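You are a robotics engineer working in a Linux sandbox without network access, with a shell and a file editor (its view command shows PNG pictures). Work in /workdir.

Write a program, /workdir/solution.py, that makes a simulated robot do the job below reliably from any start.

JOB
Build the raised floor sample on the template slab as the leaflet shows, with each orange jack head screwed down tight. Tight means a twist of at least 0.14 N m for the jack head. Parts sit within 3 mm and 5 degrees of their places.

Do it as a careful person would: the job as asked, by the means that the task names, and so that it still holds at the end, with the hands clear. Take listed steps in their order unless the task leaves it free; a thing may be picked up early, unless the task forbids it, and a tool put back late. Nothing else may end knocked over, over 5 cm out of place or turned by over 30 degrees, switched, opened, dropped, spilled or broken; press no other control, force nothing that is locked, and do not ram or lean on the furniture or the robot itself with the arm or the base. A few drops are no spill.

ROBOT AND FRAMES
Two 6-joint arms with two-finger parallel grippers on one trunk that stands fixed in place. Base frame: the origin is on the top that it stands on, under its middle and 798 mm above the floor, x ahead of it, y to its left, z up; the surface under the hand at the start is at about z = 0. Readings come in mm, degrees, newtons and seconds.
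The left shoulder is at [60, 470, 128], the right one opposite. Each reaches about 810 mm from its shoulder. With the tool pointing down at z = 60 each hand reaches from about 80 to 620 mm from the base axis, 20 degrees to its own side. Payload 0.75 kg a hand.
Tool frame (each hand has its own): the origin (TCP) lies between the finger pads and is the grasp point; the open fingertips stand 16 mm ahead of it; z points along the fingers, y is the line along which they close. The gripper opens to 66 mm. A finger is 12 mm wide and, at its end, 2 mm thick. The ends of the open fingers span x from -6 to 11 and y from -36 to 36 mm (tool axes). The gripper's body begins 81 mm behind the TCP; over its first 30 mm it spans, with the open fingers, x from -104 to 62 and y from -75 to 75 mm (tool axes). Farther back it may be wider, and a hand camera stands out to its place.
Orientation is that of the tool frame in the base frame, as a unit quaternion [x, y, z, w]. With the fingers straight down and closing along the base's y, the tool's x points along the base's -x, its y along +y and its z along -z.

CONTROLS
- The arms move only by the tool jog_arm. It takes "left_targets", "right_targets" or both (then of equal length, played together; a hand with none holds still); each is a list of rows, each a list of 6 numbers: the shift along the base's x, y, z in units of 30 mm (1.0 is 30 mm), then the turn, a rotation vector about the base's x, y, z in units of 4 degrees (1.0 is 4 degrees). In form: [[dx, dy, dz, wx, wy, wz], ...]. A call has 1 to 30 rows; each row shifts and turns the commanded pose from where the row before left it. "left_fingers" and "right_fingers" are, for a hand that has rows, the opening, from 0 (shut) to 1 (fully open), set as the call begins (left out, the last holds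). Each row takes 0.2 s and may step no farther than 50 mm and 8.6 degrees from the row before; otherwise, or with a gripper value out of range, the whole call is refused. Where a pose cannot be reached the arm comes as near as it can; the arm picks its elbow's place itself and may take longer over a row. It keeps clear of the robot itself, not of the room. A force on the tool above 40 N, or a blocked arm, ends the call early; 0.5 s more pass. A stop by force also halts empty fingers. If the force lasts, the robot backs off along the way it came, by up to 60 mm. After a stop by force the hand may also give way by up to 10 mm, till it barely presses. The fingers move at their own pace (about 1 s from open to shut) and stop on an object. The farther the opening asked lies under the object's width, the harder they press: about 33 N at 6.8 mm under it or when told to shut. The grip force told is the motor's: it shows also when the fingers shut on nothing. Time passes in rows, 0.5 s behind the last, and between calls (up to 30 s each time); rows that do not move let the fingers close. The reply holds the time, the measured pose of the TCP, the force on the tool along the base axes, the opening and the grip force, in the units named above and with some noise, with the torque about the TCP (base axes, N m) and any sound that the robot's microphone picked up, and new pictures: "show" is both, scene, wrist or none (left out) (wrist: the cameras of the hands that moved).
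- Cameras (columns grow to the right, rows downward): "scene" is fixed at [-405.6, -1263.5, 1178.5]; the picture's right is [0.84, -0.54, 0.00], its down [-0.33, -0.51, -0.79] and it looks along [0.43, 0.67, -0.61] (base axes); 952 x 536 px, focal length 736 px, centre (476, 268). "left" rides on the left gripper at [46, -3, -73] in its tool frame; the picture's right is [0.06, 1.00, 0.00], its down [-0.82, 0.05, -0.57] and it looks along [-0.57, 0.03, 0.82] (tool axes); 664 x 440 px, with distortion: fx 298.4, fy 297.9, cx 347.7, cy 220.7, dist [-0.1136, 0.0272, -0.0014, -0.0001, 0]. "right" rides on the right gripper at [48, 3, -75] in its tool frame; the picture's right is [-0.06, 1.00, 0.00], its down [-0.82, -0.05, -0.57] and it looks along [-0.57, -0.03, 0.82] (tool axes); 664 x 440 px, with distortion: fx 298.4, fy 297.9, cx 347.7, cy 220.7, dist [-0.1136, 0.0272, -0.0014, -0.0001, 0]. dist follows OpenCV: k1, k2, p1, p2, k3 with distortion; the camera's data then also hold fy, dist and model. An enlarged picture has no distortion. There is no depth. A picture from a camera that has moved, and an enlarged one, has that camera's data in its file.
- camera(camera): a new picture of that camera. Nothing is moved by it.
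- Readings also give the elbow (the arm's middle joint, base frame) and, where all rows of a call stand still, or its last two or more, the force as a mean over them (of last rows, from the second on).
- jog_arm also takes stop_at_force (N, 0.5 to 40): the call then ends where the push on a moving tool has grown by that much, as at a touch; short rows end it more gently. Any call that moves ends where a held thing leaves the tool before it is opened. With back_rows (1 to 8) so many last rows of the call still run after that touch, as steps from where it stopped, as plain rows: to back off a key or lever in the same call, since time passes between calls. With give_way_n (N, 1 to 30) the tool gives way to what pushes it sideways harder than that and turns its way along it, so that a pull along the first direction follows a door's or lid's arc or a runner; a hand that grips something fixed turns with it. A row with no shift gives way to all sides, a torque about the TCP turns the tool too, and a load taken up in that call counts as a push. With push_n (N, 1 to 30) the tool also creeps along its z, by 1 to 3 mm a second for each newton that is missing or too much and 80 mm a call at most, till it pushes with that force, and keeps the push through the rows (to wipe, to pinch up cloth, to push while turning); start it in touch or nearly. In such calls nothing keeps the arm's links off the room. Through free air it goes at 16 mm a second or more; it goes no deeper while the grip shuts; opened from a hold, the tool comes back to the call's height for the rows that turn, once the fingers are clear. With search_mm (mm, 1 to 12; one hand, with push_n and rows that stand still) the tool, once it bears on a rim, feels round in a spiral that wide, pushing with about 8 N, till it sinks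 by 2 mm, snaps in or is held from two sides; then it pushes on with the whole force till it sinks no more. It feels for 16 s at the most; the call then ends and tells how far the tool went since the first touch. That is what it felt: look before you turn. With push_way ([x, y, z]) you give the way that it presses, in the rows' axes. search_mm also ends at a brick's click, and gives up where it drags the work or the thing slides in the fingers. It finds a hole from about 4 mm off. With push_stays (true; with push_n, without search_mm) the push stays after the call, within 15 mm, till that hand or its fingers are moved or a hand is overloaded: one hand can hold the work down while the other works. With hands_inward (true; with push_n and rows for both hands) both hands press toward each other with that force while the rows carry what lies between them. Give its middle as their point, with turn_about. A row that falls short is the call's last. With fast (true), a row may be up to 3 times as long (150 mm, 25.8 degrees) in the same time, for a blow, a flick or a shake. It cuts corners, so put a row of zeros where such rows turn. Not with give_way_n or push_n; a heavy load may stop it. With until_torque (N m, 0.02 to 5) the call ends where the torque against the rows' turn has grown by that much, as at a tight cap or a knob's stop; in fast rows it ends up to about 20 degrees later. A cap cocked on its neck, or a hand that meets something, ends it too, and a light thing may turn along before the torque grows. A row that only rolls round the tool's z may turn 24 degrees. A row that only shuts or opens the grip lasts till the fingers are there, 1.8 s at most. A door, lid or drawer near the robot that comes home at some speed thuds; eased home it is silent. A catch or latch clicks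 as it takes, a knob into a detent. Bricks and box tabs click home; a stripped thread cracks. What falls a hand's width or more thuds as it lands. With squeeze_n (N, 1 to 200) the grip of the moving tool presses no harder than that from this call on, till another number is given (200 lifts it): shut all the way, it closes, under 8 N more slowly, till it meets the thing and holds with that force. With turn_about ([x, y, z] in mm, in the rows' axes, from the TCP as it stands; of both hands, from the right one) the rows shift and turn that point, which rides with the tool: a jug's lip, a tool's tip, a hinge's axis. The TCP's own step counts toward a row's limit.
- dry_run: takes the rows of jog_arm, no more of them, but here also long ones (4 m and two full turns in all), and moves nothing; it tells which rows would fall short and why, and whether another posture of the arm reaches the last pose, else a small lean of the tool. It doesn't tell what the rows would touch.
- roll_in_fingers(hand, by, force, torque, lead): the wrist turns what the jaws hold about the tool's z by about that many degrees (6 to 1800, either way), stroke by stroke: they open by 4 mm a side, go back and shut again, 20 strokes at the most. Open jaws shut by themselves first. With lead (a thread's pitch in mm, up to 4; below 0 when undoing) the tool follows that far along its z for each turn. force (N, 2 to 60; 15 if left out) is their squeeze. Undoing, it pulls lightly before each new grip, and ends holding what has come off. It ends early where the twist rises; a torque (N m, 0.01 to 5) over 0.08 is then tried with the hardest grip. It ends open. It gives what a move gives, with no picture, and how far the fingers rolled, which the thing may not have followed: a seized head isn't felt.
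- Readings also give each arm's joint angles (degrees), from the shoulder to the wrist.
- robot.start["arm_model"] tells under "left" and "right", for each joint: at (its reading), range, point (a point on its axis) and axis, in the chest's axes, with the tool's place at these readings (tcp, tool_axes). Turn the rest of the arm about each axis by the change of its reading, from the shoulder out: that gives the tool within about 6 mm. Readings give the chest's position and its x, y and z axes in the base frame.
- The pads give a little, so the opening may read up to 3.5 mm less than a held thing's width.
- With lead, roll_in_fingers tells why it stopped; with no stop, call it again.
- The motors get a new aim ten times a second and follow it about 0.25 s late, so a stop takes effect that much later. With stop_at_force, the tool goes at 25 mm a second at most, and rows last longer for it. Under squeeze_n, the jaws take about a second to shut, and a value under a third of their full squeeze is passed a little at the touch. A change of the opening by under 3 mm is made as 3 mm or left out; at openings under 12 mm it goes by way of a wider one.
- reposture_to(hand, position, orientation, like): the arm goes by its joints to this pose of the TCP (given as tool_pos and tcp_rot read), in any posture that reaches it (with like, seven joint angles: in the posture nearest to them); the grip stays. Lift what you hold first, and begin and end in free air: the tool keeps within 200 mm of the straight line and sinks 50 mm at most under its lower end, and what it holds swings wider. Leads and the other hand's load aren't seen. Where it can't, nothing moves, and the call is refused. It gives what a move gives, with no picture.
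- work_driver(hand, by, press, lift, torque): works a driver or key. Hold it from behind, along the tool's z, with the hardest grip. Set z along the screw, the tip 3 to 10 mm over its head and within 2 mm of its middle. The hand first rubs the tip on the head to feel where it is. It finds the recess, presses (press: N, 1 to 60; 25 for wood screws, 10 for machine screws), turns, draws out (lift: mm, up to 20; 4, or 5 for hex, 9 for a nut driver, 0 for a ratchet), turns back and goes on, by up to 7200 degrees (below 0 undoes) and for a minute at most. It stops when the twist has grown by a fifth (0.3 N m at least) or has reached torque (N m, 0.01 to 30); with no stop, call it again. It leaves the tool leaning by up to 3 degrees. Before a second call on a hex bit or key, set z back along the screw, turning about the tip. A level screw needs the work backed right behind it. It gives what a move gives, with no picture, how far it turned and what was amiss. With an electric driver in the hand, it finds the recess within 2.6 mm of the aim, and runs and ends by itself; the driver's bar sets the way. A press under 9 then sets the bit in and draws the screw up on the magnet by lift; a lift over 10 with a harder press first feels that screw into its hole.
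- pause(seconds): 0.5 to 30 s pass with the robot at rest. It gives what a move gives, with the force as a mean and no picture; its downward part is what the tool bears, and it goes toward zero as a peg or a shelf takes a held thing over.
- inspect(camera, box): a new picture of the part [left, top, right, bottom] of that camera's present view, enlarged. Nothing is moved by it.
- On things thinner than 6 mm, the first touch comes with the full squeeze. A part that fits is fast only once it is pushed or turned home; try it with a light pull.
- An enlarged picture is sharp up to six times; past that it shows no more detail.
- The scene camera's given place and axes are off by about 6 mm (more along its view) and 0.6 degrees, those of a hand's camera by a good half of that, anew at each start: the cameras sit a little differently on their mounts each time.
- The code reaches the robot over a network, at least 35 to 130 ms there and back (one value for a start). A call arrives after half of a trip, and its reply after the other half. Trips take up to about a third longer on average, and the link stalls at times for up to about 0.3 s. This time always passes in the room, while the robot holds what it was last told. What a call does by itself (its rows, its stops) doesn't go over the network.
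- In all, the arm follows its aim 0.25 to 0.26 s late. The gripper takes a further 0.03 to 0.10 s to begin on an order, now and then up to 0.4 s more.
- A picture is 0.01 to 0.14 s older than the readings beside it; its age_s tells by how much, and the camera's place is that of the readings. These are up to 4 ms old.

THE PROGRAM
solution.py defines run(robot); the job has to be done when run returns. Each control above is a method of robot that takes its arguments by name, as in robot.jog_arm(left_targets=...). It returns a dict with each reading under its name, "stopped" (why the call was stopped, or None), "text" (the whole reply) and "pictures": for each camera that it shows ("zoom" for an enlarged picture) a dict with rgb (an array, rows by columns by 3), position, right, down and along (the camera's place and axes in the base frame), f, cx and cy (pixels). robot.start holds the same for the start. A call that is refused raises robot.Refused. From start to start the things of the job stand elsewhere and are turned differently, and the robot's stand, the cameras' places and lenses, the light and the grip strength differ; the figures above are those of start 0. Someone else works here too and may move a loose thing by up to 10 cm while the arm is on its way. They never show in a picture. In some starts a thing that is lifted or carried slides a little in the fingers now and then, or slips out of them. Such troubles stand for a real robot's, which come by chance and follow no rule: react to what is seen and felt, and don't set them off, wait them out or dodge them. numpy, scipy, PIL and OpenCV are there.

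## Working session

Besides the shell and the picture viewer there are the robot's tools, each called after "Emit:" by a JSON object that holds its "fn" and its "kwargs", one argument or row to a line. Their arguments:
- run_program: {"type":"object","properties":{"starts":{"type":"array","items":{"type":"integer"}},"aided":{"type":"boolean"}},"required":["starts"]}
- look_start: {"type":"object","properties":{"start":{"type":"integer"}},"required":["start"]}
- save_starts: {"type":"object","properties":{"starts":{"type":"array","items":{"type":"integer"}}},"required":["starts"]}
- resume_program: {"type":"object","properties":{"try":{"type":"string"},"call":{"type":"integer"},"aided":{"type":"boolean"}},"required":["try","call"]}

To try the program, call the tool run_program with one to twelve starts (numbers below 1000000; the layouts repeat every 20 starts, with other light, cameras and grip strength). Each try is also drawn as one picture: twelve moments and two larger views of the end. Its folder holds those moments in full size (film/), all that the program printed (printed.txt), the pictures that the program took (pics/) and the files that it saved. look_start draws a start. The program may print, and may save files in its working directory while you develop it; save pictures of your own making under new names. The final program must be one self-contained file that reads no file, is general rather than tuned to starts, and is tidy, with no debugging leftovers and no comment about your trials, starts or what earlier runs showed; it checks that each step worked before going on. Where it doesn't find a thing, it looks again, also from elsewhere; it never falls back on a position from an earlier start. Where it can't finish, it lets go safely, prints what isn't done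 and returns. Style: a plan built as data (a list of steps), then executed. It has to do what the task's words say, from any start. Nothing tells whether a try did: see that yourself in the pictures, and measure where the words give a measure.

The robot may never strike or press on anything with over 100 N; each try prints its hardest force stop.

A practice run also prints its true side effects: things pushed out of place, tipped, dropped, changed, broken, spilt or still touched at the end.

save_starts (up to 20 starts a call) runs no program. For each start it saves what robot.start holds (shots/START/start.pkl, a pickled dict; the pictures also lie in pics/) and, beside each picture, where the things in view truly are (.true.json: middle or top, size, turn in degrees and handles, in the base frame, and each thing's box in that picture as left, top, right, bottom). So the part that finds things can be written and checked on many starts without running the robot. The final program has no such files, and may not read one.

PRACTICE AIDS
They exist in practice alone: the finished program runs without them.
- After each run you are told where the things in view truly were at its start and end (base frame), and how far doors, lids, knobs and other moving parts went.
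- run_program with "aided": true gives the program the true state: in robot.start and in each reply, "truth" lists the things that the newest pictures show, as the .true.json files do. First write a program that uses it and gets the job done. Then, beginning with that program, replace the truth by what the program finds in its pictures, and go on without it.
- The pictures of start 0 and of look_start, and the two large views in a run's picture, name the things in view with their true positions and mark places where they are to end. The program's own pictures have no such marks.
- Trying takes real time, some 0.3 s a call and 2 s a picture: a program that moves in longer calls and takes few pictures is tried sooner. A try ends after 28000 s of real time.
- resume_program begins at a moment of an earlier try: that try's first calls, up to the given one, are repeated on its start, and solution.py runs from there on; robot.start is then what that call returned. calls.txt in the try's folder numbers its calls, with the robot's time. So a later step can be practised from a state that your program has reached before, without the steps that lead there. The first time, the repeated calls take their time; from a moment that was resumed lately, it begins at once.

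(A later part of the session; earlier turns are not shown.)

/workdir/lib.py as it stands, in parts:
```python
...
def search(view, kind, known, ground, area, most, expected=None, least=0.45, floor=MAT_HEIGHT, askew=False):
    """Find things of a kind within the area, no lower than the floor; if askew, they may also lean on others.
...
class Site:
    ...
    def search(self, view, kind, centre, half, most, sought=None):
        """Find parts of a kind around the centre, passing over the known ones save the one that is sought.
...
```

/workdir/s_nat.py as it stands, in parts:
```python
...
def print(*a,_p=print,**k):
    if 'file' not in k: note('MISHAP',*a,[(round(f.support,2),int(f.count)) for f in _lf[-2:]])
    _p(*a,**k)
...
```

```bash
cd /workdir; cat nt.sh; for s in 135 121; do echo "=== $s"; grep -vE 'refit|locate|search|  down|stroke' runs/022_start$s/notes.txt | awk '/STEP 5 /,0' | cut -c1-230 | head -75; done
```

```text
#!/bin/sh
# nt.sh run [width] : filtered notes
grep -v '! inspect' runs/$1/notes.txt | sed 's/jack //g; s/ w[0-9]*\]/]/; s/  */ /g' | cut -c1-${2:-200}
=== 135
[177 t265 w658] STEP 5 set jack head at (60, -95)
[177 t265 w658]   way 0.45 right [ 488.1 -439.4   10.3    0.5    0. ] lean 0.5 0.0 yaw -30 119 grip [ 0.  0. 27.] leeway 45.72 39.21
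[185 t277 w678]   took 51.7 20.9
[187 t282 w689]   held True [-0.  -0.1 -0.7 -0.5  0.1 -0. ] w 51.7
[201 t294 w711]   lower 0.16 -3.0,-4.5,32.5,0.2:-1 -1.8,-3.3,26.2,0.3:-0 1.3,-0.3,23.6,0.2:2 1.0,0.5,19.2,-0.2:1 0.1,-0.2,14.6,-0.2:0 -0.1,0.2,13.5,-0.1:1 -0.4,0.1,11.1,0.0:0 0.5,0.9,9.0,0.0:1 -0.2,0.4,6.1,0.0:1 0.2,0.6,5.4,0.1:1 
[205 t297 w718]   measured True jack head [ 60.6 -94.8  27.7   0.5 120.1]
[205 t297 w718] STEP 6 screw jack head at (60, -95)
[205 t297 w718]   winding right [ 407.  -130.9   89.7  180.    14.3] 300
[205 t297 w718]   reaching right [ 407.  -130.9   89.7  180.   -90. ]
[207 t300 w725]   measured True jack head [ 60.5 -94.9  27.6   0.3 120.1]
[269 t427 w976]    ! jog_arm stopped in row 6 (right hand): the torque grew by the amount asked; the commanded pose is now the measured one {'stopped in row 6 (right hand)': 'the torque grew by the amount asked; the commanded pose
[276 t437 w992]   measured True jack head [ 59.9 -95.7  16.2   0.6 120.1]
[276 t437 w992] STEP 7 set jack head at (-60, -95)
[276 t437 w992]   way 0.4 right [ 363.  -455.6   12.7    0.6    0. ] lean 0.65 0.0 yaw 90 59 grip [ 0.  0. 27.] leeway 37.12 53.12
[284 t448 w1011]   took 51.3 20.6
[286 t451 w1019]   held True [-0.5 -0.1 -1.6 -0.1  0.7 -0. ] w 51.3
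[300 t463 w1046]   lower 0.54 0.2,-1.1,38.4,0.4:1 0.5,-0.2,34.1,-0.1:2 0.7,-0.5,27.5,-0.1:0 0.7,-0.5,21.4,-0.2:0 -0.2,-0.2,18.1,0.1:2 -0.0,0.6,15.0,0.1:1 -0.1,0.3,12.8,0.2:1 -0.4,0.1,10.5,0.2:2 -0.4,-0.1,9.5,0.2:1 -0.6,-0.2,6.4,-0
[304 t467 w1053]   measured True jack head [-59.8 -95.1  28.1   1.   59.8]
[304 t467 w1053] STEP 8 screw jack head at (-60, -95)
[304 t467 w1053]   winding right [ 286.  -129.1   90.   180.    26.5] 300
[304 t467 w1053]   reaching right [ 286.  -129.1   90.   180.  -120. ]
[306 t468 w1056]   measured True jack head [-59.7 -94.8  27.7   0.7  59.8]
[366 t596 w1292]    ! jog_arm stopped in row 6 (right hand): the torque grew by the amount asked; the commanded pose is now the measured one {'stopped in row 6 (right hand)': 'the torque grew by the amount asked; the commanded pos
[373 t604 w1309]   measured True jack head [-60.1 -95.5  16.1   0.7  59.8]
[373 t604 w1309] STEP 9 set jack head at (60, 95)
[373 t604 w1310]   way 0.26 left [430.7 230.2  11.8   0.9   0. ] lean 0.94 0.0 yaw -30 -121 grip [ 0.  0. 27.] leeway 44.11 28.22
[382 t618 w1327]   took 50.9 20.8
[384 t621 w1333]   held True [-0.1 -0.2 -0.3  0.   0.6  0. ] w 50.9
[395 t630 w1353]   lower 1.13 -3.5,-1.8,36.9,-0.3:-2 -0.0,-1.6,31.0,-0.2:1 0.0,0.5,15.7,-0.1:0 -0.3,0.6,9.2,-0.1:0 0.2,0.9,8.3,-0.1:-1 -0.1,0.5,5.8,-0.1:-2 -0.3,0.7,3.6,-0.1:1 -0.1,0.4,3.2,-0.1:-1 0.3,1.2,1.3,-0.1:-0 0.5,1.0,1.2,-
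[399 t634 w1359]   measured True jack head [  59.7   96.5   29.2    0.2 -119.7]
[399 t634 w1359] MISHAP the jack head doesn't sit in its place [(0.79, 71), (0.79, 70)]
[400 t636 w1361]   way 0.43 left [ 408.9   60.1   64.2    0.2 -120.9] lean 0.18 0.0 yaw -31 -91 grip [ 0.  0. 27.] leeway 28.43 27.94
[410 t650 w1386]   took 50.9 21.0
[411 t653 w1390] FORCED DROP 0.92 [ 55.1  94.1  77.4   1.3 -89.9]
[413 t655 w1392] MISHAP forced drop [(0.66, 61), (0.57, 78)]
[415 t658 w1395]   refind
[419 t664 w1407]   way 2.06 left [408.2  49.1  74.5  21.2 -92.6] lean 14.05 7.5 yaw -61 -151 grip [ 0.  0. 27.] leeway 39.59 29.74
[421 t668 w1413]   way 0.55 left [404.5  57.4  68.9   0.3 -91.5] lean 0.33 0.0 yaw -62 -151 grip [ 0.  0. 27.] leeway 27.29 27.94
[429 t679 w1428]   took 51.3 20.8
[431 t682 w1436]   held True [-1.2 -0.5 -0.6 -0.5  0.2  0. ] w 51.3
[441 t691 w1451]   lower 6.32 -3.0,-2.0,32.3,-0.3:0 -0.7,-0.5,21.4,-0.2:0 0.0,-0.0,12.9,-0.2:0 0.4,0.4,10.7,0.1:-0 0.1,0.5,8.4,0.1:-2 -0.4,0.7,7.0,0.1:0 -0.2,0.3,6.8,0.1:-0 -0.1,0.2,6.9,0.1:-1 0.4,-0.4,6.4,0.1:3 0.4,-0.2,6.3,0.1:5
[444 t695 w1459]   held True [ 0.   0.2  0.   0.3 -0.2 -0. ] w 51.3
[463 t712 w1483]   lower 6.67 -1.1,-0.8,10.7,-0.2:0 -1.2,-0.7,8.7,-0.2:-0 -1.3,1.2,9.0,0.1:-2 -0.5,1.6,9.5,0.1:-2 0.7,-0.0,12.1,0.2:-3 0.3,0.4,12.2,0.2:-2 0.3,0.4,12.4,0.2:-1 0.6,0.1,12.4,-0.2:-2 0.4,-0.4,11.6,-0.3:-3 1.1,-1.3,11.
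[466 t714 w1489]   held True [ 0.1 -0.2 -0.  -0.2 -0.1 -0. ] w 51.3
[474 t721 w1502]   lower 6.03 -4.2,0.8,34.9,-0.0:-2 -0.7,-1.6,29.8,-0.4:0 -0.8,-1.7,20.0,-0.3:0 -0.5,-0.1,15.3,-0.2:-0 0.2,-0.4,11.3,0.1:-0 -0.0,0.7,6.5,0.1:-1 0.3,0.4,6.3,0.1:1 0.5,0.1,6.0,-0.0:4
[477 t724 w1509]   held True [ 0.  -0.   0.  -0.  -0.1 -0. ] w 51.3
[490 t735 w1532]   lower 6.31 -1.8,0.5,35.1,-0.2:-2 -0.2,-1.7,31.1,-0.2:2 -0.1,-0.9,17.5,-0.2:-0 -0.5,0.3,12.2,0.1:-0 -0.0,0.1,7.8,0.1:-0 -0.2,0.1,6.4,-0.0:0 -0.5,0.6,6.4,0.1:2 -0.3,0.5,6.5,0.1:3 -0.5,0.7,6.5,0.1:-2 -0.7,0.5,6.5,0
[491 t737 w1535] MISHAP the jack head doesn't go into its seat [(0.63, 85)]
[491 t737 w1535]   set_down
[491 t737 w1535]   setting_down 2.49 (array([412.3, 244.2,   8. ,   0. , -45.9]), 0.5191812810119814)
[494 t743 w1544]   lower 40.3 -2.3,-1.7,41.2,-0.3:0 -1.7,-1.9,40.3,-0.5:17
[497 t746 w1548]   way 1.19 left [360.2 483.5   5.8   1.3   0. ] lean 1.29 0.0 yaw -90 -61 grip [ 0.  0. 27.] leeway 31.54 27.99
[505 t757 w1561]   took 50.9 20.5
[507 t761 w1569]   held True [-0.6 -0.2 -0.1 -0.1  0.5  0. ] w 51.3
[520 t772 w1588]   lower -5.51 -0.8,-0.1,33.6,-0.3:2 -0.1,-1.4,27.6,-0.4:0 -0.7,-0.4,16.9,0.2:0 -1.1,-0.1,13.0,0.2:1 -0.8,-0.4,11.0,-0.2:-0 -1.1,-0.3,5.0,-0.2:-1 -1.4,-0.1,3.1,-0.2:-1 -1.5,0.0,1.4,-0.1:0 -1.3,0.2,0.8,-0.1:-1 -0.4,
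[524 t776 w1597]   measured False jack head [ 58.6  95.1  22.2   0.2 -60.2]
[526 t777 w1599]   measured False jack head [ 59.   95.4  22.2   0.2 -60.1]
[528 t778 w1602]   measured False jack head [ 58.9  95.4  22.2   0.2 -60.1]
[530 t779 w1605]   measured False jack head [ 58.7  95.9  22.2   0.2 -60.1]
[530 t779 w1605] MISHAP the jack head doesn't sit in its place [(0.37, 28), (0.36, 24)]
[531 t781 w1608]   way 1.35 left [407.4  59.5  57.2   0.2 -61.2] lean 0.18 0.0 yaw -31 179 grip [ 0.  0. 27.] leeway 29.53 28.12
[533 t783 w1611]   way 1.21 left [406.2  59.8  31.    0.1 -61.2] lean 0.1 0.0 yaw -31 179 grip [ 0.  0. 27.] leeway 29.26 28.12
[541 t793 w1623]   took 51.3 20.4
[543 t798 w1632]   held True [ 0.2 -0.5 -0.1 -0.1 -0.4 -0. ] w 51.3
[561 t813 w1659]   lower -5.92 0.3,1.3,11.1,-0.3:1 1.3,1.2,10.2,-0.1:-0 1.4,0.5,9.5,0.2:1 1.0,0.6,8.4,0.2:0 0.6,0.2,8.4,0.1:1 -0.5,0.7,4.8,0.2:0 -0.4,0.4,4.3,0.1:0 -0.1,-0.2,3.6,0.1:-1 -0.7,0.3,1.1,0.1:0 -0.3,0.1,0.2,0.1:1 -0.1,-0
[565 t816 w1667]   measured False jack head [  59.3   94.7   21.3    0.5 -179.9]
[567 t818 w1669]   measured False jack head [  59.    94.6   21.3    0.5 -179.9]
[569 t819 w1674]   measured False jack head [  59.3   94.6   21.3    0.5 -179.9]
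[571 t820 w1678]   measured True jack head [  59.6   94.2    7.7    1.8 -180. ]
[571 t820 w1678] STEP 10 screw jack head at (60, 95)
[571 t820 w1678]   winding left [409.5  59.2  69.6 180.  -79.6] 300
[571 t820 w1678]   reaching left [409.5  59.2  69.6 180.   90. ]
[573 t824 w1683]   measured False jack head [  59.6   94.2    7.7    1.8 -180. ]
[575 t825 w1686]   measured False jack head [  59.6   94.2    7.7    1.8 -180. ]
[577 t826 w1690]   measured True jack head [  57.6   98.2    8.4    0.2 -180. ]
=== 121
[206 t332 w790] STEP 5 set jack head at (60, -95)
[206 t332 w790]   way 0.5 right [ 285.1 -432.1   11.7    0.9    0. ] lean 0.85 0.0 yaw -60 121 grip [ 0.  0. 27.] leeway 21.8 36.71
[214 t345 w811]   took 51.1 30.2
[216 t351 w823]   held True [-0.3 -0.4 -1.6 -0.5  0.7 -0. ] w 51.1
[230 t363 w848]   lower 0.3 -0.6,0.6,37.6,0.4:-0 0.7,-0.7,31.1,0.3:1 -0.1,-1.0,23.3,0.0:1 -0.1,-0.1,20.9,-0.0:2 0.2,0.1,17.5,-0.1:0 -0.0,-0.3,14.4,0.0:1 -0.0,0.1,13.0,0.0:1 -0.5,-0.4,10.6,-0.0:2 -0.2,0.0,10.1,-0.0:1 0.3,0.3,7.9,-0
[234 t366 w855]   measured True jack head [ 59.4 -95.8  27.3   0.8 120.2]
[234 t366 w855] STEP 6 screw jack head at (60, -95)
[234 t366 w855]   winding right [ 404.1 -114.1   89.3  180.    16. ] 300
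[234 t366 w855]   reaching right [ 404.1 -114.1   89.3  180.   -90. ]
[236 t369 w861]   measured True jack head [ 59.6 -95.6  27.    0.6 120.2]
[297 t497 w1114]    ! jog_arm stopped in row 5 (right hand): the torque grew by the amount asked; the commanded pose is now the measured one {'stopped in row 5 (right hand)': 'the torque grew by the amount asked; the commanded pos
[306 t508 w1144]   measured True jack head [ 60.1 -96.   15.6   0.8 120.2]
[306 t508 w1144] STEP 7 set jack head at (-60, -95)
[306 t508 w1144]   way 0.04 right [ 413.4 -294.7   13.9    0.3    0. ] lean 0.27 0.0 yaw 30 61 grip [ 0.  0. 27.] leeway 47.92 51.01
[314 t519 w1161]   took 51.1 29.8
[316 t522 w1168]   held True [ 0.9 -0.1 -2.5 -0.3  0.1  0. ] w 51.1
[330 t534 w1190]   lower -0.06 3.0,1.2,37.6,0.4:1 1.3,-0.6,30.5,0.3:1 0.2,-0.3,26.2,0.2:1 -0.2,-0.2,21.5,0.2:1 -0.1,0.1,17.8,-0.0:1 -0.6,-0.3,15.2,-0.0:2 0.1,0.4,12.6,-0.1:1 -0.3,0.1,10.9,-0.1:1 0.1,0.3,9.2,-0.1:1 -0.2,-0.1,6.5,-0
[334 t537 w1196]   measured True jack head [-60.  -95.4  27.4   0.5  60. ]
[334 t537 w1196] STEP 8 screw jack head at (-60, -95)
[334 t537 w1196]   winding right [ 283.3 -116.6   89.4  180.    27.7] 300
[334 t537 w1196]   reaching right [ 283.3 -116.6   89.4  180.  -120. ]
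[336 t538 w1199]   measured True jack head [-60.  -95.4  27.8   0.6  60. ]
[396 t666 w1438]    ! jog_arm stopped in row 5 (right hand): the torque grew by the amount asked; the commanded pose is now the measured one {'stopped in row 5 (right hand)': 'the torque grew by the amount asked; the commanded pos
[405 t676 w1453]   measured True jack head [-60.4 -95.9  16.3   0.6  60. ]
[405 t676 w1453] STEP 9 set jack head at (60, 95)
[405 t676 w1454]   way 0.65 left [294.6 471.6   6.3   0.8   0. ] lean 0.79 0.0 yaw -120 -119 grip [ 0.  0. 27.] leeway 24.23 26.09
[414 t691 w1476]   took 51.1 29.5
[416 t695 w1483]   held True [-0.3 -0.1 -0.7 -0.5  0.1 -0. ] w 51.1
[427 t704 w1500]   lower 1.62 -0.1,1.6,38.1,-0.5:1 1.1,0.4,26.9,-0.1:0 1.5,-0.4,21.8,0.1:1 -0.2,1.8,9.1,0.2:-0 -0.1,1.2,6.9,0.3:0 -0.4,0.3,7.0,0.1:-1 0.4,-0.5,3.7,-0.3:0 -0.1,0.1,1.8,-0.2:-0 -0.2,0.1,1.7,-0.3:1 -0.1,0.1,1.7,-0.3:1
[431 t708 w1506]   measured True jack head [  59.8   96.    28.4    0.1 -120.1]
[431 t708 w1506] STEP 10 screw jack head at (60, 95)
[431 t708 w1506]   winding left [400.3  76.8  90.4 180.  -79.1] 300
[431 t708 w1506]   reaching left [400.3  76.8  90.4 180.   90. ]
[433 t710 w1509]   measured True jack head [  59.6   95.4   27.8    0.3 -120.1]
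[494 t839 w1737]    ! jog_arm stopped in row 6 (left hand): the torque grew by the amount asked; the commanded pose is now the measured one {'stopped in row 6 (left hand)': 'the torque grew by the amount asked; the commanded pose 
[501 t847 w1749]   measured True jack head [  59.8   95.9   15.9    0.3 -120.1]
[501 t847 w1749] STEP 11 set jack head at (-60, 95)
[501 t847 w1749]   way 0.18 left [375.7 235.9   8.5   0.1  -0. ] lean 0.12 0.0 yaw -60 -59 grip [ 0.  0. 27.] leeway 45.33 44.08
[509 t857 w1762]   took 51.1 30.1
[510 t859 w1768] FORCED DROP 0.88 [-46.5 122.8  78.8   0.9 -60.5]
[512 t862 w1772] MISHAP forced drop [(0.79, 67), (0.79, 68)]
[514 t864 w1775]   refind
[520 t874 w1806]    pin_down jack head 0.77 [298. 133.  46.] t106
[520 t874 w1806]   way 0.45 left [300.3 108.1  53.1 106.2  37.5] lean 0.0 0.0 yaw -60 -29 grip [ 0.  0. 27.] leeway 49.23 44.08
[520 t874 w1806]   righting 29.98 left lean 45.0 61.18
[528 t900 w1835]   took 51.1 30.0
[528 t900 w1835]   set_down
[528 t900 w1836]   setting_down 28.21 (array([ 294.4,  254.6,   15. ,   31.2, -130.4]), 30.000000000000057)
[539 t914 w1864]   lower 8.1 3.4,-2.5,42.6,0.4:1 0.8,-1.2,36.0,0.4:2 -0.5,0.5,30.5,0.1:2 -1.0,-0.2,23.1,0.0:1 0.7,0.3,18.3,-0.0:2 0.8,-0.0,15.6,-0.1:1 0.7,0.5,13.8,0.2:0 -0.1,1.1,11.1,0.2:1 0.1,0.7,9.3,-0.0:1 0.4,0.5,8.1,-0.2:7
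[542 t918 w1869]   way 0.37 left [ 294.8  255.2   17.1   31.1 -130.6] lean 0.0 0.0 yaw -60 -29 grip [ 0.  0. 27.] leeway 45.8 44.08
[542 t918 w1869]   righting 2.3 left lean 15.0 16.09
[544 t920 w1875]   way 0.44 left [ 303.   258.1   23.4   56.7 -118.8] lean 0.0 0.0 yaw 0 -29 grip [ 0.  0. 27.] leeway 46.28 44.08
[544 t920 w1875]   righting 7.3 left lean 30.0 26.72
[552 t930 w1891]   took 51.1 30.3
[552 t930 w1891]   set_down
[552 t930 w1891]   setting_down 4.31 (array([ 337.2,  260.1,    8. ,    0. , -133.9]), 26.68313062737326)
[563 t942 w1911]   lower 9.36 1.8,0.4,42.7,0.6:1 0.9,-0.9,36.3,0.3:1 0.5,-0.3,29.6,0.1:2 -0.7,-0.9,22.6,-0.5:1 -0.2,-1.0,18.3,0.0:1 0.4,-0.1,15.8,-0.1:1 0.2,-0.3,13.6,-0.1:1 0.3,-0.3,11.0,-0.0:1 0.9,-0.0,9.5,-0.1:3 0.9,-0.1,9.4,-0
[566 t946 w1916]   way 0.37 left [ 338.2  260.    11.4    0.3 -134.1] lean 0.26 0.0 yaw -44 -29 grip [ 0.  0. 27.] leeway 41.85 44.08
[574 t956 w1937]   took 51.1 30.1
[576 t959 w1945]   held True [-0.6  0.1 -0.8 -0.3  0.5 -0. ] w 51.1
[590 t971 w1973]   lower 1.81 3.1,-0.1,41.0,-0.1:1 1.1,-0.8,35.5,-0.2:1 0.5,0.1,28.3,-0.2:0 0.2,-0.3,24.6,0.1:1 -0.8,0.3,18.8,0.1:1 -1.0,0.8,14.9,-0.0:0 0.2,-1.2,13.5,0.1:0 0.5,-1.1,11.8,-0.1:2 -0.3,0.3,8.8,-0.1:-0 0.3,0.6,7.4,0.0
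[594 t976 w1982]   measured True jack head [-60.1  94.5  29.    0.6 -30. ]
[594 t976 w1982] MISHAP the jack head doesn't sit in its place [(0.75, 76), (0.75, 77)]
[595 t978 w1985]   way 0.55 left [279.4  74.2  64.    0.6 -28.9] lean 0.57 0.0 yaw -89 -89 grip [ 0.  0. 27.] leeway 43.94 43.95
[603 t989 w2002]   took 51.5 30.7
[605 t990 w2006]   held True [ 1.5  0.3 -1.   0.5 -3.1 -0. ] w 51.5
[619 t1002 w2030]   lower 1.51 2.4,3.6,37.9,0.2:-2 0.9,1.5,31.1,-0.2:-2 1.7,-3.2,28.7,-0.2:0 0.4,-0.8,23.7,-0.2:1 -0.9,-0.6,19.3,-0.1:2 0.2,-0.4,17.3,0.1:1 0.0,-0.3,14.5,0.1:1 -0.1,-0.1,12.3,0.0:0 -0.1,-0.0,7.7,0.0:0 0.3,0.9,5.6,-
[623 t1005 w2038]   measured True jack head [-59.9  95.9  29.4   0.2 -90. ]
[623 t1005 w2038] MISHAP the jack head doesn't sit in its place [(0.77, 76), (0.76, 76)]
[624 t1007 w2041]   way 1.14 left [279.3  75.3  64.4   0.2 -88.9] lean 0.24 0.0 yaw -119 1 grip [ 0.  0. 27.] leeway 44.0 43.93
[633 t1020 w2064]   took 49.5 30.3
[634 t1021 w2067] FORCED DROP 0.39 [-57.7 100.6  63.    2.8 -80.2]
[636 t1024 w2072] MISHAP forced drop [(0.64, 64), (0.61, 57)]
[638 t1027 w2075]   refind
[640 t1028 w2079]   way 2.39 left [285.7  76.2  70.    7.7 -71.2] lean 15.06 7.5 yaw -71 -119 grip [ 0.  0. 27.] leeway 39.92 46.19
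```

```bash
cd /workdir; python3 - <<'EOF'
import glob,re,numpy as np
D={}
for f in sorted(glob.glob('runs/01[789]_*/notes.txt')+glob.glob('runs/022_*/notes.txt')):
    step=''
    for l in open(f):
        if 'STEP' in l: step=l.split('STEP')[1].split()[1];n=0
        m=re.search(r'measured True (.*) \[(.*)\]',l)
        if m:
            v=np.array(m[2].split(),float);n+=1
            D.setdefault((step,m[1],min(n,2)),[]).append(v)
np.set_printoptions(suppress=True,precision=1,linewidth=200)
for k,v in sorted(D.items()):
    v=np.array(v);print(k,len(v),'z',np.percentile(v[:,2],[0,2,10,50,90,95,98,100]),'tilt',np.percentile(v[:,3],[50,90,98,100]))
EOF
for s in 130; do echo "=== $s"; grep -vE 'refit|locate|  down|stroke' runs/022_start$s/notes.txt | awk '/STEP 9 /,0' | cut -c1-200 | head -40; done
```

```text
('check', 'floorboard', 1) 24 z [77.9 77.9 78.2 78.5 78.8 79.  79.  79. ] tilt [0.6 1.2 1.4 1.4]
('screw', 'jack head', 1) 162 z [ 8.4 26.2 26.8 27.5 28.2 28.3 28.5 28.6] tilt [0.5 1.2 1.7 2.2]
('screw', 'jack head', 2) 175 z [-2.8 14.5 15.1 16.  16.8 17.  17.5 18. ] tilt [0.6 1.4 1.8 2.7]
('set', 'batten', 1) 64 z [47.7 47.9 48.2 49.2 49.8 50.4 50.6 50.7] tilt [0.2 0.5 0.9 1.1]
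('set', 'floorboard', 1) 53 z [77.9 77.9 78.1 78.7 79.4 79.5 79.7 80.1] tilt [0.5 1.  1.4 1.9]
('set', 'floorboard', 2) 2 z [78.8 78.8 78.8 78.9 79.1 79.1 79.1 79.1] tilt [1.1 1.4 1.5 1.5]
('set', 'jack foot', 1) 177 z [-7.7 -7.4 -6.9 -6.3 -5.8 -5.8 -5.7 -5.5] tilt [0.7 1.3 1.9 2.1]
('set', 'jack head', 1) 162 z [17.1 26.4 26.9 27.7 28.7 28.8 29.  29.5] tilt [0.6 1.2 1.7 2. ]
('set', 'jack head', 2) 8 z [ 7.7  8.9 13.9 28.3 29.  29.2 29.3 29.4] tilt [0.5 1.2 1.7 1.8]
=== 130
[552 t858 w1742] STEP 9 set jack head at (60, 95)
[552 t858 w1742]   way 0.55 left [396.4 456.1   6.7   1.4  -0. ] lean 1.39 0.0 yaw -60 -122 grip [ 0.  0. 27.] leeway 37.77 22.99
[555 t863 w1749]    search jack head 0.80(0.76) [397. 455.  29.] t0 | 0.80(0.76) [397. 455.  29.] t0
[561 t871 w1757]   took 51.5 33.0
[562 t873 w1761] FORCED DROP 0.63 [ 35.2 266.8  73.7   2.4 -93.6]
[564 t876 w1764] MISHAP forced drop [(0.76, 69), (0.76, 69)]
[566 t878 w1767]   refind
[568 t881 w1772]    search jack head 0.68(0.78) [378. 196.  36.] t56 | 0.64(0.70) [381. 196.  24.] t134 | 0.64(0.63) [381. 196.  25.] t3
[570 t884 w1780]    search jack head 0.63(0.75) [378. 198.  39.] t56 | 0.62(0.73) [379. 198.  38.] t96 | 0.52(0.58) [382. 199.  26.] t142
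[572 t888 w1785]    search jack head 0.70(0.68) [378. 196.  38.] t21 | 0.68(0.65) [379. 196.  35.] t7 | 0.66(0.69) [380. 196.  34.] t137
[572 t888 w1797]    pin_down jack head 0.74 [378. 196.  36.] t55
[572 t888 w1797]   way 0.43 left [397.  207.8  20.8  55.9 -86. ] lean 0.0 0.0 yaw -30 -92 grip [ 0.  0. 27.] leeway 51.13 22.99
[572 t888 w1797]   righting inf right lean 45.0 10.95
[572 t888 w1797]   refind
[574 t902 w1815]    search jack head 0.70(0.79) [378. 196.  36.] t56 | 0.70(0.79) [378. 196.  36.] t56 | 0.65(0.70) [381. 196.  29.] t135 | 0.65(0.62) [380. 198.  38.] t28
[576 t905 w1820]    search jack head 0.64(0.75) [378. 197.  37.] t56 | 0.64(0.75) [378. 197.  37.] t56 | 0.60(0.66) [382. 196.  30.] t96 | 0.54(0.61) [380. 198.  29.] t136
[578 t909 w1827]    search jack head 0.70(0.79) [378. 195.  36.] t55 | 0.70(0.69) [376. 196.  41.] t23 | 0.68(0.66) [378. 195.  38.] t6 | 0.66(0.69) [380. 196.  33.] t138
[578 t909 w1839]    pin_down jack head 0.75 [379. 196.  35.] t55
[578 t909 w1839] MISHAP no hand can take the jack head [(0.77, 148), (0.76, 144)]
[579 t923 w1854]   way 0.42 left [397.3 207.4  19.7  55.8 -86.3] lean 0.0 0.0 yaw -30 -92 grip [ 0.  0. 27.] leeway 51.15 22.99
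[579 t923 w1854]   righting inf right lean 45.0 10.83
[579 t923 w1854]   refind
[581 t925 w1859]    search jack head 0.69(0.79) [378. 196.  35.] t55 | 0.69(0.79) [378. 196.  36.] t55 | 0.65(0.65) [380. 196.  29.] t6 | 0.64(0.69) [381. 196.  28.] t135
[583 t929 w1868]    search jack head 0.64(0.75) [378. 196.  36.] t55 | 0.64(0.76) [378. 197.  36.] t56 | 0.64(0.74) [379. 197.  36.] t99 | 0.53(0.59) [379. 198.  29.] t136
[585 t932 w1875]    search jack head 0.70(0.70) [376. 196.  40.] t22 | 0.70(0.78) [378. 195.  36.] t55 | 0.67(0.64) [379. 196.  36.] t6 | 0.66(0.71) [380. 196.  34.] t138
[585 t932 w1885]    pin_down jack head 0.74 [378. 196.  35.] t55
[585 t932 w1885] MISHAP no hand can take the jack head [(0.76, 150), (0.55, 88)]
[586 t945 w1904]   way 0.42 left [396.8 207.6  20.4  55.6 -86.4] lean 0.0 0.0 yaw -30 -92 grip [ 0.  0. 27.] leeway 51.12 22.99
[586 t945 w1904]   righting inf right lean 45.0 10.6
[586 t945 w1904]   refind
[588 t947 w1910]    search jack head 0.70(0.79) [378. 196.  36.] t55 | 0.69(0.79) [378. 196.  35.] t55 | 0.65(0.70) [381. 195.  27.] t135 | 0.64(0.64) [380. 195.  31.] t7
[590 t950 w1916]    search jack head 0.64(0.76) [378. 197.  37.] t56 | 0.62(0.73) [379. 197.  36.] t100 | 0.59(0.65) [382. 195.  31.] t56 | 0.54(0.55) [381. 194.  25.] t1
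[592 t954 w1922]    search jack head 0.72(0.80) [379. 196.  35.] t55 | 0.71(0.69) [376. 196.  41.] t23 | 0.70(0.79) [378. 195.  36.] t55 | 0.68(0.66) [379. 196.  36.] t8
[592 t954 w1933]    pin_down jack head 0.75 [378. 196.  35.] t55
[592 t954 w1933] MISHAP no hand can take the jack head [(0.76, 137), (0.77, 150)]
[593 t966 w1944]   way 0.42 left [396.7 207.6  20.5  55.8 -86.1] lean 0.0 0.0 yaw -30 -92 grip [ 0.  0. 27.] leeway 51.13 22.99
[593 t966 w1944]   righting inf right lean 45.0 10.76
[593 t966 w1944]   refind
[595 t968 w1948]    search jack head 0.69(0.77) [379. 196.  36.] t55 | 0.68(0.75) [378. 196.  36.] t55 | 0.67(0.69) [381. 195.  27.] t7 | 0.63(0.69) [381. 195.  29.] t137
[597 t972 w1955]    search jack head 0.65(0.76) [378. 196.  36.] t56 | 0.64(0.76) [378. 196.  36.] t56 | 0.61(0.66) [382. 196.  29.] t96 | 0.53(0.53) [381. 197.  29.] t0
```

```bash
cd /workdir; for s in 126 132 133 139; do echo "=== $s"; grep -vE 'refit|locate|  down|stroke|measured|lower' runs/022_start$s/notes.txt | awk '/STEP 13 /,0' | sed 's/  */ /g' | cut -c1-150 | grep -v 'search batten $' | head -48; done
```

```text
=== 126
[652 t1045 w2105] STEP 13 set batten at (60, 0)
[652 t1045 w2105] way 9.92 left [514.7 50.2 54. 131.1 88.5] lean 25.0 25.0 yaw 0 -90 grip [ 0.1 0. 21.5] leeway 14.45 23.59
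[652 t1045 w2105] righting inf right lean 59.51 90.0
[652 t1045 w2105] refind
[658 t1054 w2138] pin_down batten 0.19 [578. 15. 79.] t27
[658 t1054 w2138] strike_off [531. 49. 40.]
[658 t1054 w2138] MISHAP a batten isn't where it was [(0.46, 42), (0.31, 34)]
[674 t1108 w2224] search batten 0.60(0.68) [ 289. -203. 29.] t2 | 0.57(0.72) [ 292. -212. 29.] t144
[676 t1114 w2235] search batten 0.58(0.78) [ 289. -212. 41.] t3
[676 t1114 w2235] has 4 batten [355. 164.] t1 | rboard [535. 77.] t0 | rboard [ 533. -142.] t0 | batten [ 289. -203.] t2
[676 t1114 w2235] way 14.78 right [ 288.9 -202. 7.4 2.6 2.7] lean 8.99 10.0 yaw -178 -90 grip [ 2.7 0. 34.6] leeway 33.83 21.8
[678 t1122 w2248] search batten 0.71(0.84) [ 290. -205. 33.] t0 | 0.56(0.52) [ 222. -206. 33.] t1 | 0.50(0.57) [ 220. -211. 49.] t90 | 0.59(0.59) [ 23
[685 t1132 w2264] held True [-0.7 0.1 -1.9 -0.2 -0.2 0. ] w 35.5
[685 t1132 w2264] took 35.5 24.3
[688 t1140 w2278] refind
[694 t1155 w2338] pin_down batten 0.25 [334. -51. 82.] t20
[694 t1155 w2338] strike_off [ 309. -108. 106.]
[694 t1155 w2338] MISHAP a batten isn't where it was [(0.25, 46), (0.33, 61)]
[712 t1234 w2498] has 3 batten [355. 164.] t1 | rboard [535. 77.] t0 | rboard [ 533. -142.] t0
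[714 t1242 w2521] search batten 0.54(0.77) [ 371. -133. 50.] t87 | 0.47(0.69) [370. -77. 89.] t82
[731 t1322 w2699] search batten 0.49(0.75) [ 370. -128. 55.] t89
[741 t1368 w2786] has 3 batten [355. 164.] t1 | rboard [535. 77.] t0 | rboard [ 533. -142.] t0
[741 t1368 w2786] way 7.75 left [355. 164.5 9.5 1.1 -0.3] lean 19.83 20.0 yaw -180 -90 grip [-14.5 0. 21.4] leeway 17.83 22.07
[744 t1382 w2805] search batten 0.71(0.85) [356. 164. 31.] t0 | 0.55(0.51) [278. 165. 32.] t6 | 0.51(0.60) [284. 174. 42.] t83 | 0.53(0.50) [278. 165.
[751 t1393 w2818] held True [ 0.2 0.6 -0.7 0.8 -0.3 -0.1] w 35.5
[751 t1393 w2818] took 35.5 24.2
[752 t1395 w2821] FORCED DROP 0.31 [ 4.8 196.7 107.1 6.1 -179.9]
[753 t1396 w2822] ! jog_arm None {'heard': 'thud'}
[754 t1398 w2825] MISHAP forced drop [(0.0, 0), (0.8, 76)]
[756 t1400 w2829] refind
[758 t1404 w2839] search batten 0.82(0.86) [350. 167. 31.] t1
[775 t1460 w3005] has 3 batten [350. 167.] t1 | rboard [535. 77.] t0 | rboard [ 533. -142.] t0
[779 t1482 w3077] search batten 0.49(0.75) [ 369. -128. 55.] t89
[792 t1537 w3205] search batten 0.54(0.77) [ 372. -134. 49.] t88 | 0.46(0.65) [357. -79. 85.] t93
[792 t1537 w3205] MISHAP is not a: return _jog(a,steps,opening,**k)
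 ~~~~^^^^^^^^^^^^^^^^^^^^^
 File "solution.py", line 1818, in g
 r=f(*a,**k)
 File "solution.py", line 800, in jog
 self.take(self.robot.jog_arm(**{self.name + "_targets": (some / ROW_UNITS).tolist()}, **options))
 ~~~~~~~~~~~~~~~~~~^^^^^^^^^^^^^^^^^^^^^^^^^^^^^^^^^^^^^^^^^^^^^^^^^^^^^^^^^^^^^^^^^^^^
 File "solution.py", line 1804, in call
 if len(LOG)>MAXCALLS or len(STOPS)>MAXSTOPS or wall.time()-T0>MAXWALL: raise Watchdog()
 ^^^^^^^^^^^^^^^^
<run_path>.Watchdog
 [(0.1, 4), (0.35, 16)]
[792 t1537 w3205] END
=== 132
[818 t1322 w2566] STEP 13 set batten at (60, 0)
[818 t1322 w2566] way 1.96 right [ 357. -272.8 9. 0.5 0.4] lean 0.47 0.0 yaw 0 90 grip [ 2. 0. 21.] leeway 43.02 25.32
[821 t1329 w2578] search batten 0.69(0.86) [ 357. -273. 31.] t0 | 0.63(0.72) [ 392. -273. 31.] t1
[828 t1337 w2591] held True [ 0.8 0.1 -0.6 -0.1 -0.8 0.1] w 35.3
[828 t1337 w2591] took 35.3 21.9
[829 t1341 w2597] FORCED DROP 0.99 [ -2.5 -81.8 107.6 1.3 90.7]
[831 t1343 w2600] MISHAP forced drop [(0.71, 100), (0.85, 102)]
[833 t1346 w2602] refind
[835 t1348 w2619] search batten 0.50(0.79) [ 346. -158. 57.] t0
[837 t1358 w2636] search batten 0.48(0.79) [ 347. -158. 57.] t0
[839 t1367 w2659] search batten 0.49(0.79) [ 347. -158. 57.] t0
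[839 t1367 w2684] pin_down batten 0.8 [ 347. -158. 57.] t0
[839 t1367 w2684] way 8.84 right [ 346.9 -157.8 35.4 0.7 91.1] lean 24.92 25.0 yaw -89 90 grip [-14.9 0. 21.5] leeway 23.59 44.43
[841 t1392 w2717] search batten 0.58(0.82) [ 347. -158. 56.] t0 | 0.59(0.82) [ 347. -158. 56.] t0 | 0.50(0.82) [ 339. -125. 65.] t89
[848 t1406 w2736] held True [ 0. -0. -0.3 -0. -0.1 -0.1] w 35.3
[848 t1406 w2736] took 35.3 22.0
[850 t1413 w2749] held True [-0. -0.1 -0.1 -0.3 -0. 0.1] w 35.3
[876 t1438 w2791] STEP 14 set batten at (-60, 0)
[876 t1438 w2791] way 6.95 left [357.3 116.1 9.9 0.6 -0.3] lean 14.68 15.0 yaw 0 -90 grip [-14.1 0. 21.4] leeway 40.82 22.65
[879 t1445 w2803] search batten 0.69(0.85) [358. 116. 31.] t1 | 0.54(0.58) [425. 116. 33.] t1
[886 t1453 w2817] held True [ 0.8 0.1 -0.3 -0.4 -1.1 -0.2] w 35.3
[886 t1453 w2817] took 35.3 22.1
[887 t1456 w2824] FORCED DROP 0.81 [ 1.8 111.2 132. 4.8 -65. ]
[889 t1459 w2827] MISHAP forced drop [(0.58, 103), (0.84, 91)]
[891 t1463 w2830] refind
[897 t1489 w2964] pin_down batten 0.41 [340. 11. 58.] t10
[897 t1489 w2964] strike_off [351. 21. 56.]
[897 t1489 w2964] MISHAP a batten isn't where it was [(0.37, 95), (0.28, 74)]
[915 t1576 w3167] has 2 rboard [ 537. -188.] t0 | rboard [536. 32.] t0
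[918 t1601 w3213] MISHAP oose(kind, place)
 File "solution.py", line 1533, in choose
 self.survey(self.surveys.pop(0))
 ~~~~~~~~~~~^^^^^^^^^^^^^^^^^^^^^
 File "solution.py", line 1818, in g
 r=f(*a,**k)
 File "solution.py", line 1487, in survey
 view = arm.look()
 File "solution.py", line 906, in look
 return self.view_of(self.robot.inspect(camera=self.name, box=box)["pictures"]["zoom"])
 ~~~~~~~~~~~~~~~~~~^^^^^^^^^^^^^^^^^^^^^^^^^^^
 File "solution.py", line 1804, in call
 if len(LOG)>MAXCALLS or len(STOPS)>MAXSTOPS or wall.time()-T0>MAXWALL: raise Watchdog()
 ^^^^^^^^^^^^^^^^
<run_path>.Watchdog
 [(0.12, 10), (0.09, 5)]
[918 t1601 w3213] END
=== 133
[619 t1013 w2015] STEP 13 set batten at (60, 0)
[619 t1013 w2015] way 10.73 right [348.8 63.6 9.9 0.7 -0.2] lean 15.04 15.0 yaw 0 90 grip [-14.1 0. 21.4] leeway 9.76 48.79
[622 t1021 w2029] search batten 0.69(0.85) [350. 64. 32.] t0 | 0.69(0.84) [349. 64. 32.] t0
[629 t1028 w2044] held True [ 0.3 0. 0.1 -0.2 -0.2 0.2] w 35.3
[629 t1028 w2044] took 35.3 33.6
[631 t1032 w2053] held True [-0.2 -0.1 -0. 0. -0. 0.1] w 35.3
[659 t1057 w2102] STEP 14 set batten at (-60, 0)
[659 t1057 w2102] way 6.69 right [ 346.3 -326.3 8.5 0.1 -0.2] lean 9.94 10.0 yaw 0 90 grip [-13.7 0. 21.3] leeway 25.95 45.39
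[661 t1061 w2112] search batten 0.56(0.62) [ 358. -357. 32.] t0
[661 t1061 w2112] way 1.27 right [ 357.5 -357.4 10.5 0.9 0.5] lean 0.88 0.0 yaw 1 90 grip [ 2. 0. 21.] leeway 38.12 54.57
[663 t1063 w2117] search batten 0.69(0.73) [ 376. -359. 13.] t1 | 0.69(0.74) [ 375. -359. 13.] t1
[663 t1063 w2118] way 10.21 right [ 375.4 -358.1 -8.5 1.7 0.8] lean 1.7 0.0 yaw 1 90 grip [ 2. 0. 35.] leeway 35.64 52.11
[665 t1065 w2125] search batten 0.67(0.73) [ 376. -357. 13.] t0 | 0.64(0.86) [ 346. -364. 29.] t90
[665 t1065 w2125] way 1.22 right [ 345.3 -343.2 29.2 90.1 0.7] lean 0.0 0.0 yaw 0 90 grip [ 2. 0. 21.] leeway 38.97 54.57
[665 t1065 w2125] righting 36.07 right lean 0.15 90.0
[667 t1067 w2130] search batten 0.71(0.74) [ 376. -358. 12.] t1 | 0.67(0.86) [ 345. -365. 29.] t89
[674 t1074 w2142] held True [ 0.1 -1.3 -0.1 -0.2 0.2 0.9] w 29.4
[674 t1074 w2142] took 29.4 33.0
[674 t1074 w2142] set_down
[674 t1074 w2143] setting_down 44.54 (array([ 342.1, -408.2, 21.6, 39.9, -0.4]), 50.00000000000003)
[690 t1090 w2166] way 28.42 right [ 342.3 -407.7 21.5 39.7 -0.4] lean 39.74 0.0 yaw 0 90 grip [ 2. 0. 21.] leeway 31.42 54.57
[692 t1094 w2173] search batten 0.67(0.85) [ 344. -401. 30.] t0
[692 t1094 w2173] way 1.42 right [ 343.9 -400.7 8.5 0.3 -0.8] lean 0.34 0.0 yaw -1 90 grip [ 2. 0. 21.] leeway 33.94 54.57
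[694 t1097 w2178] search batten 0.73(0.87) [ 344. -401. 31.] t0 | 0.73(0.87) [ 344. -401. 31.] t0
[701 t1105 w2189] held True [ 0.7 0. -0.3 -0. -0.8 -0. ] w 35.3
[701 t1105 w2189] took 35.3 33.1
[702 t1108 w2194] FORCED DROP 0.78 [ -1.9 -131.4 124.7 1.4 65. ]
[704 t1110 w2199] MISHAP forced drop [(0.87, 118), (0.86, 109)]
[706 t1113 w2201] refind
[712 t1132 w2261] pin_down batten 0.38 [ 327. -231. 63.] t9
[712 t1132 w2261] strike_off [ 341. -245. 56.]
[712 t1132 w2261] MISHAP a batten isn't where it was [(0.35, 70), (0.3, 82)]
[730 t1199 w2383] has 2 rboard [ 527. -242.] t0 | rboard [529. -24.] t0
[732 t1209 w2411] search batten 0.52(0.73) [ 319. -201. 80.] t89 | 0.52(0.74) [ 319. -195. 85.] t89
[749 t1301 w2613] search batten 0.47(0.73) [ 332. -231. 54.] t90
[759 t1348 w2727] has 2 rboard [ 527. -242.] t0 | rboard [529. -24.] t0
[759 t1348 w2727] refind
[762 t1364 w2772] search batten 0.46(0.42) [ 321. -282. 65.] t15
[764 t1380 w2800] search batten 0.46(0.40) [ 324. -292. 51.] t11 | 0.51(0.73) [ 316. -205. 78.] t85
[766 t1395 w2851] pin_down batten 0.37 [ 318. -230. 53.] t90
[766 t1395 w2851] strike_off [ 342. -132. 56.]
[766 t1395 w2851] MISHAP a batten isn't where it was [(0.48, 31), (0.45, 58)]
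[784 t1484 w3071] has 2 rboard [ 527. -242.] t0 | rboard [529. -24.] t0
[788 t1511 w3153] search batten 0.47(0.73) [ 332. -230. 54.] t90
[791 t1534 w3200] MISHAP oose(kind, place)
 File "solution.py", line 1533, in choose
 self.survey(self.surveys.pop(0))
 ~~~~~~~~~~~^^^^^^^^^^^^^^^^^^^^^
=== 139
[676 t1103 w2166] STEP 13 set batten at (60, 0)
[676 t1103 w2167] way 2.88 right [ 352.5 -227.3 10.2 1.2 -0.2] lean 9.63 10.0 yaw 0 90 grip [ 1.3 0. 21.3] leeway 33.01 22.96
[679 t1109 w2177] search batten 0.68(0.86) [ 351. -231. 32.] t0 | 0.55(0.62) [ 421. -228. 35.] t3
[686 t1116 w2188] held True [ 0.9 0.1 -0.8 -0.1 -1.1 0. ] w 35.4
[686 t1116 w2188] took 35.4 29.3
[687 t1120 w2193] FORCED DROP 0.99 [ -0.4 -80.4 105.8 1.2 90.3]
[688 t1121 w2195] ! jog_arm None {'heard': 'thud'}
[689 t1123 w2196] MISHAP forced drop [(0.62, 103), (0.84, 96)]
[691 t1125 w2198] refind
[693 t1127 w2206] search batten 0.49(0.79) [ 346. -111. 57.] t1
[695 t1134 w2219] search batten 0.47(0.78) [ 346. -111. 58.] t0
[697 t1140 w2235] search batten 0.50(0.78) [ 345. -111. 58.] t0
[697 t1140 w2248] pin_down batten 0.79 [ 346. -111. 56.] t0
[697 t1140 w2248] way 5.25 right [ 345.9 -111.1 35.2 0.1 89.8] lean 14.91 15.0 yaw -90 90 grip [-14.1 0. 21.4] leeway 20.79 33.85
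[699 t1162 w2271] search batten 0.57(0.82) [ 346. -110. 57.] t0 | 0.59(0.82) [ 346. -110. 57.] t0
[706 t1172 w2284] held True [-1.4 -0.5 0.7 -0.2 -0.9 -0.3] w 35.4
[706 t1172 w2284] took 35.4 29.0
[708 t1179 w2297] held True [ 0.2 -0.3 -1. 0.2 -0.7 0.5] w 35.4
[733 t1202 w2342] STEP 14 set batten at (-60, 0)
[733 t1202 w2342] way 7.07 left [356. 163.3 9.8 1.2 -0.4] lean 10.15 10.0 yaw -1 -90 grip [ 1.3 0. 21.3] leeway 38.64 29.1
[736 t1208 w2354] search batten 0.68(0.86) [355. 163. 31.] t0 | 0.54(0.59) [437. 162. 32.] t0
[743 t1216 w2366] held True [ 0.9 -0.1 -0.7 -0.4 -0.8 -0. ] w 35.4
[743 t1216 w2366] took 35.4 29.2
[744 t1219 w2371] FORCED DROP 0.82 [ 1.9 113.7 127.1 2.7 -65.1]
[746 t1221 w2374] MISHAP forced drop [(0.59, 100), (0.84, 92)]
[748 t1224 w2377] refind
[754 t1245 w2466] pin_down batten 0.39 [338. 58. 57.] t5
[754 t1245 w2466] strike_off [351. 71. 56.]
[754 t1245 w2466] MISHAP a batten isn't where it was [(0.17, 42), (0.09, 15)]
[772 t1329 w2620] has 2 rboard [ 533. -143.] t0 | rboard [536. 75.] t0
[801 t1480 w2992] has 2 rboard [ 533. -143.] t0 | rboard [536. 75.] t0
[801 t1480 w2992] refind
[806 t1506 w3061] search batten 0.50(0.78) [330. 54. 56.] t89
[808 t1522 w3136] pin_down batten 0.51 [330. 55. 53.] t90
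[808 t1522 w3136] way 3.41 left [351. 57.5 53. 90.6 96.1] lean 5.0 5.0 yaw -180 90 grip [ 2.3 0. 20.8] leeway 37.57 13.52
[808 t1522 w3136] righting 52.1 left lean 0.59 90.0
[811 t1553 w3175] way 5.0 left [353.7 40.5 56.5 89.9 96.2] lean 5.0 5.0 yaw -180 90 grip [ 2.3 0. 20.8] leeway 34.44 13.52
[811 t1553 w3175] righting 64.65 left lean 10.96 90.0
[821 t1566 w3202] MISHAP line 1567, in fetch
 self.take(arm, part, now @ way.grip)
 ~~~~~~~~~^^^^^^^^^^^^^^^^^^^^^^^^^^^
 File "solution.py", line 1818, in g
 r=f(*a,**k)
 File "solution.py", line 1586, in take
 self.examine(arm.look())
 ~~~~~~~~^^
 File "solution.py", line 906, in look
 return self.view_of(self.robot.inspect(camera=self.name, box=box)["pictures"]["zoom"])
```

```bash
cd /workdir; cat t51.py; cat t77.py; tail -32 runs/022_start139/notes.txt | cut -c1-220 | head -18; python3 t51.py 022_start139 750,752,754,810,813; ls runs/022_start139/film | tail -3
```

```text
import dv,sys,cv2,numpy as np
run=sys.argv[1];calls=[int(c) for c in sys.argv[2].split(',')]
L,P=dv.load('runs/'+run)
ims=[]
for c in calls:
    for p in P:
        if p['n']==c:
            im=p['rgb']
            if len(sys.argv)>3:
                x0,y0,x1,y1=map(int,sys.argv[3].split(','));im=cv2.resize(im[y0:y1,x0:x1],None,fx=2,fy=2,interpolation=cv2.INTER_CUBIC)
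            im=(255*(im/255.)**.7).astype(np.uint8);cv2.putText(im,str(c),(5,20),0,.7,(255,255,0),2);ims.append(im)
dv.mont(ims,3 if len(ims)>4 else 2,'v_a.png',1 if len(ims)<=4 else .8)
# cache of dropped-part cases: every refind after a drop in the logged runs, with the site as it was
import re,sys;from t40 import *
cases=[]
for run in sorted(glob.glob('runs/01[789]_*')):
    N=open(run+'/notes.txt').read().split('\n');step=0;S=None;drop=None;way=None
    for i,l in enumerate(N):
        m=re.match(r'\[(\d+) .*?\] (.*)',l)
        if not m: continue
        c,t=int(m[1]),m[2]
        if t.startswith('STEP'): step=int(t.split()[1]);kind=[k for k in LAYERS if k.name in t][0];first=None
        if t.startswith('  way') and first is None: first=np.array([float(x) for x in re.search(r'\[(.*?)\]',t)[1].split()])
        if 'forced drop' in t or ('MISHAP' in t and 'left the tool' in t): drop=c
        if t.strip()=='refind' and drop and c-drop<6:
            if S is None: L,P,S,arms,site=setup(run,step)
            _,_,_,arms,site=setup(run,step) if True else None
            ps=[p for p in P if c<p['n']<=c+4][:2]
            vs=[view(arms,p) for p in ps];vs=[v for v in vs if v.eye[2]>300]
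            lo=site.loose(kind)
            if lo: site.parts.remove(min(lo,key=lambda p:norm(p.T[:2,3]-first[:2])))
            nxt=[x for x in N[i+1:i+5] if 'search' in x or 'MISHAP' in x]
            a=arms[ps[0]['cam']];a.take(ps[0]['read']);centre=a.tool[:3,3]+unit(-a.tool[:3,0]*(1,1,0))*35
            cases.append(dict(name='%s@%d'%(run[5:].replace('_start','/'),c),kind=LAYERS.index(kind),views=vs,centre=centre*(1,1,0)+(0,0,40),ground=site.ground[1],slab=site.slab.T,parts=[(LAYERS.index(p.kind),p.T,p.place) for p in site.parts]))
            print(len(cases)-1,cases[-1]['name'],kind.name,len(vs),' || '.join(x.split('] ',1)[1].strip()[:70] for x in nxt)[:170],flush=True);drop=None
pickle.dump(cases,open('drops.pkl','wb'))
[799 t1471 w2953]    search batten 
[801 t1480 w2992]    search batten 
[801 t1480 w2992]   has 2 rboard [ 533. -143.] t0 | rboard [536.  75.] t0
[801 t1480 w2992]   refind
[804 t1497 w3017]    search batten 
[806 t1506 w3061]    search batten 0.50(0.78) [330.  54.  56.] t89
[808 t1522 w3093]    search batten 
[808 t1522 w3136]    pin_down batten 0.51 [330.  55.  53.] t90
[808 t1522 w3136]   way 3.41 left [351.   57.5  53.   90.6  96.1] lean 5.0 5.0 yaw -180 90 grip [ 2.3  0.  20.8] leeway 37.57 13.52
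[808 t1522 w3136]   righting 52.1 left lean 0.59 90.0
[811 t1553 w3175]    search batten 
[811 t1553 w3175]   way 5.0 left [353.7  40.5  56.5  89.9  96.2] lean 5.0 5.0 yaw -180 90 grip [ 2.3  0.  20.8] leeway 34.44 13.52
[811 t1553 w3175]   righting 64.65 left lean 10.96 90.0
[813 t1556 w3182]    search batten 
[819 t1564 w3196]   down [ 4.5  2.7  1.6 -0.2 -0.3  0.7] F 10.9
[821 t1566 w3202] MISHAP line 1567, in fetch
    self.take(arm, part, now @ way.grip)
    ~~~~~~~~~^^^^^^^^^^^^^^^^^^^^^^^^^^^
09_1076s.png
10_1274s.png
11_1566s.png
```

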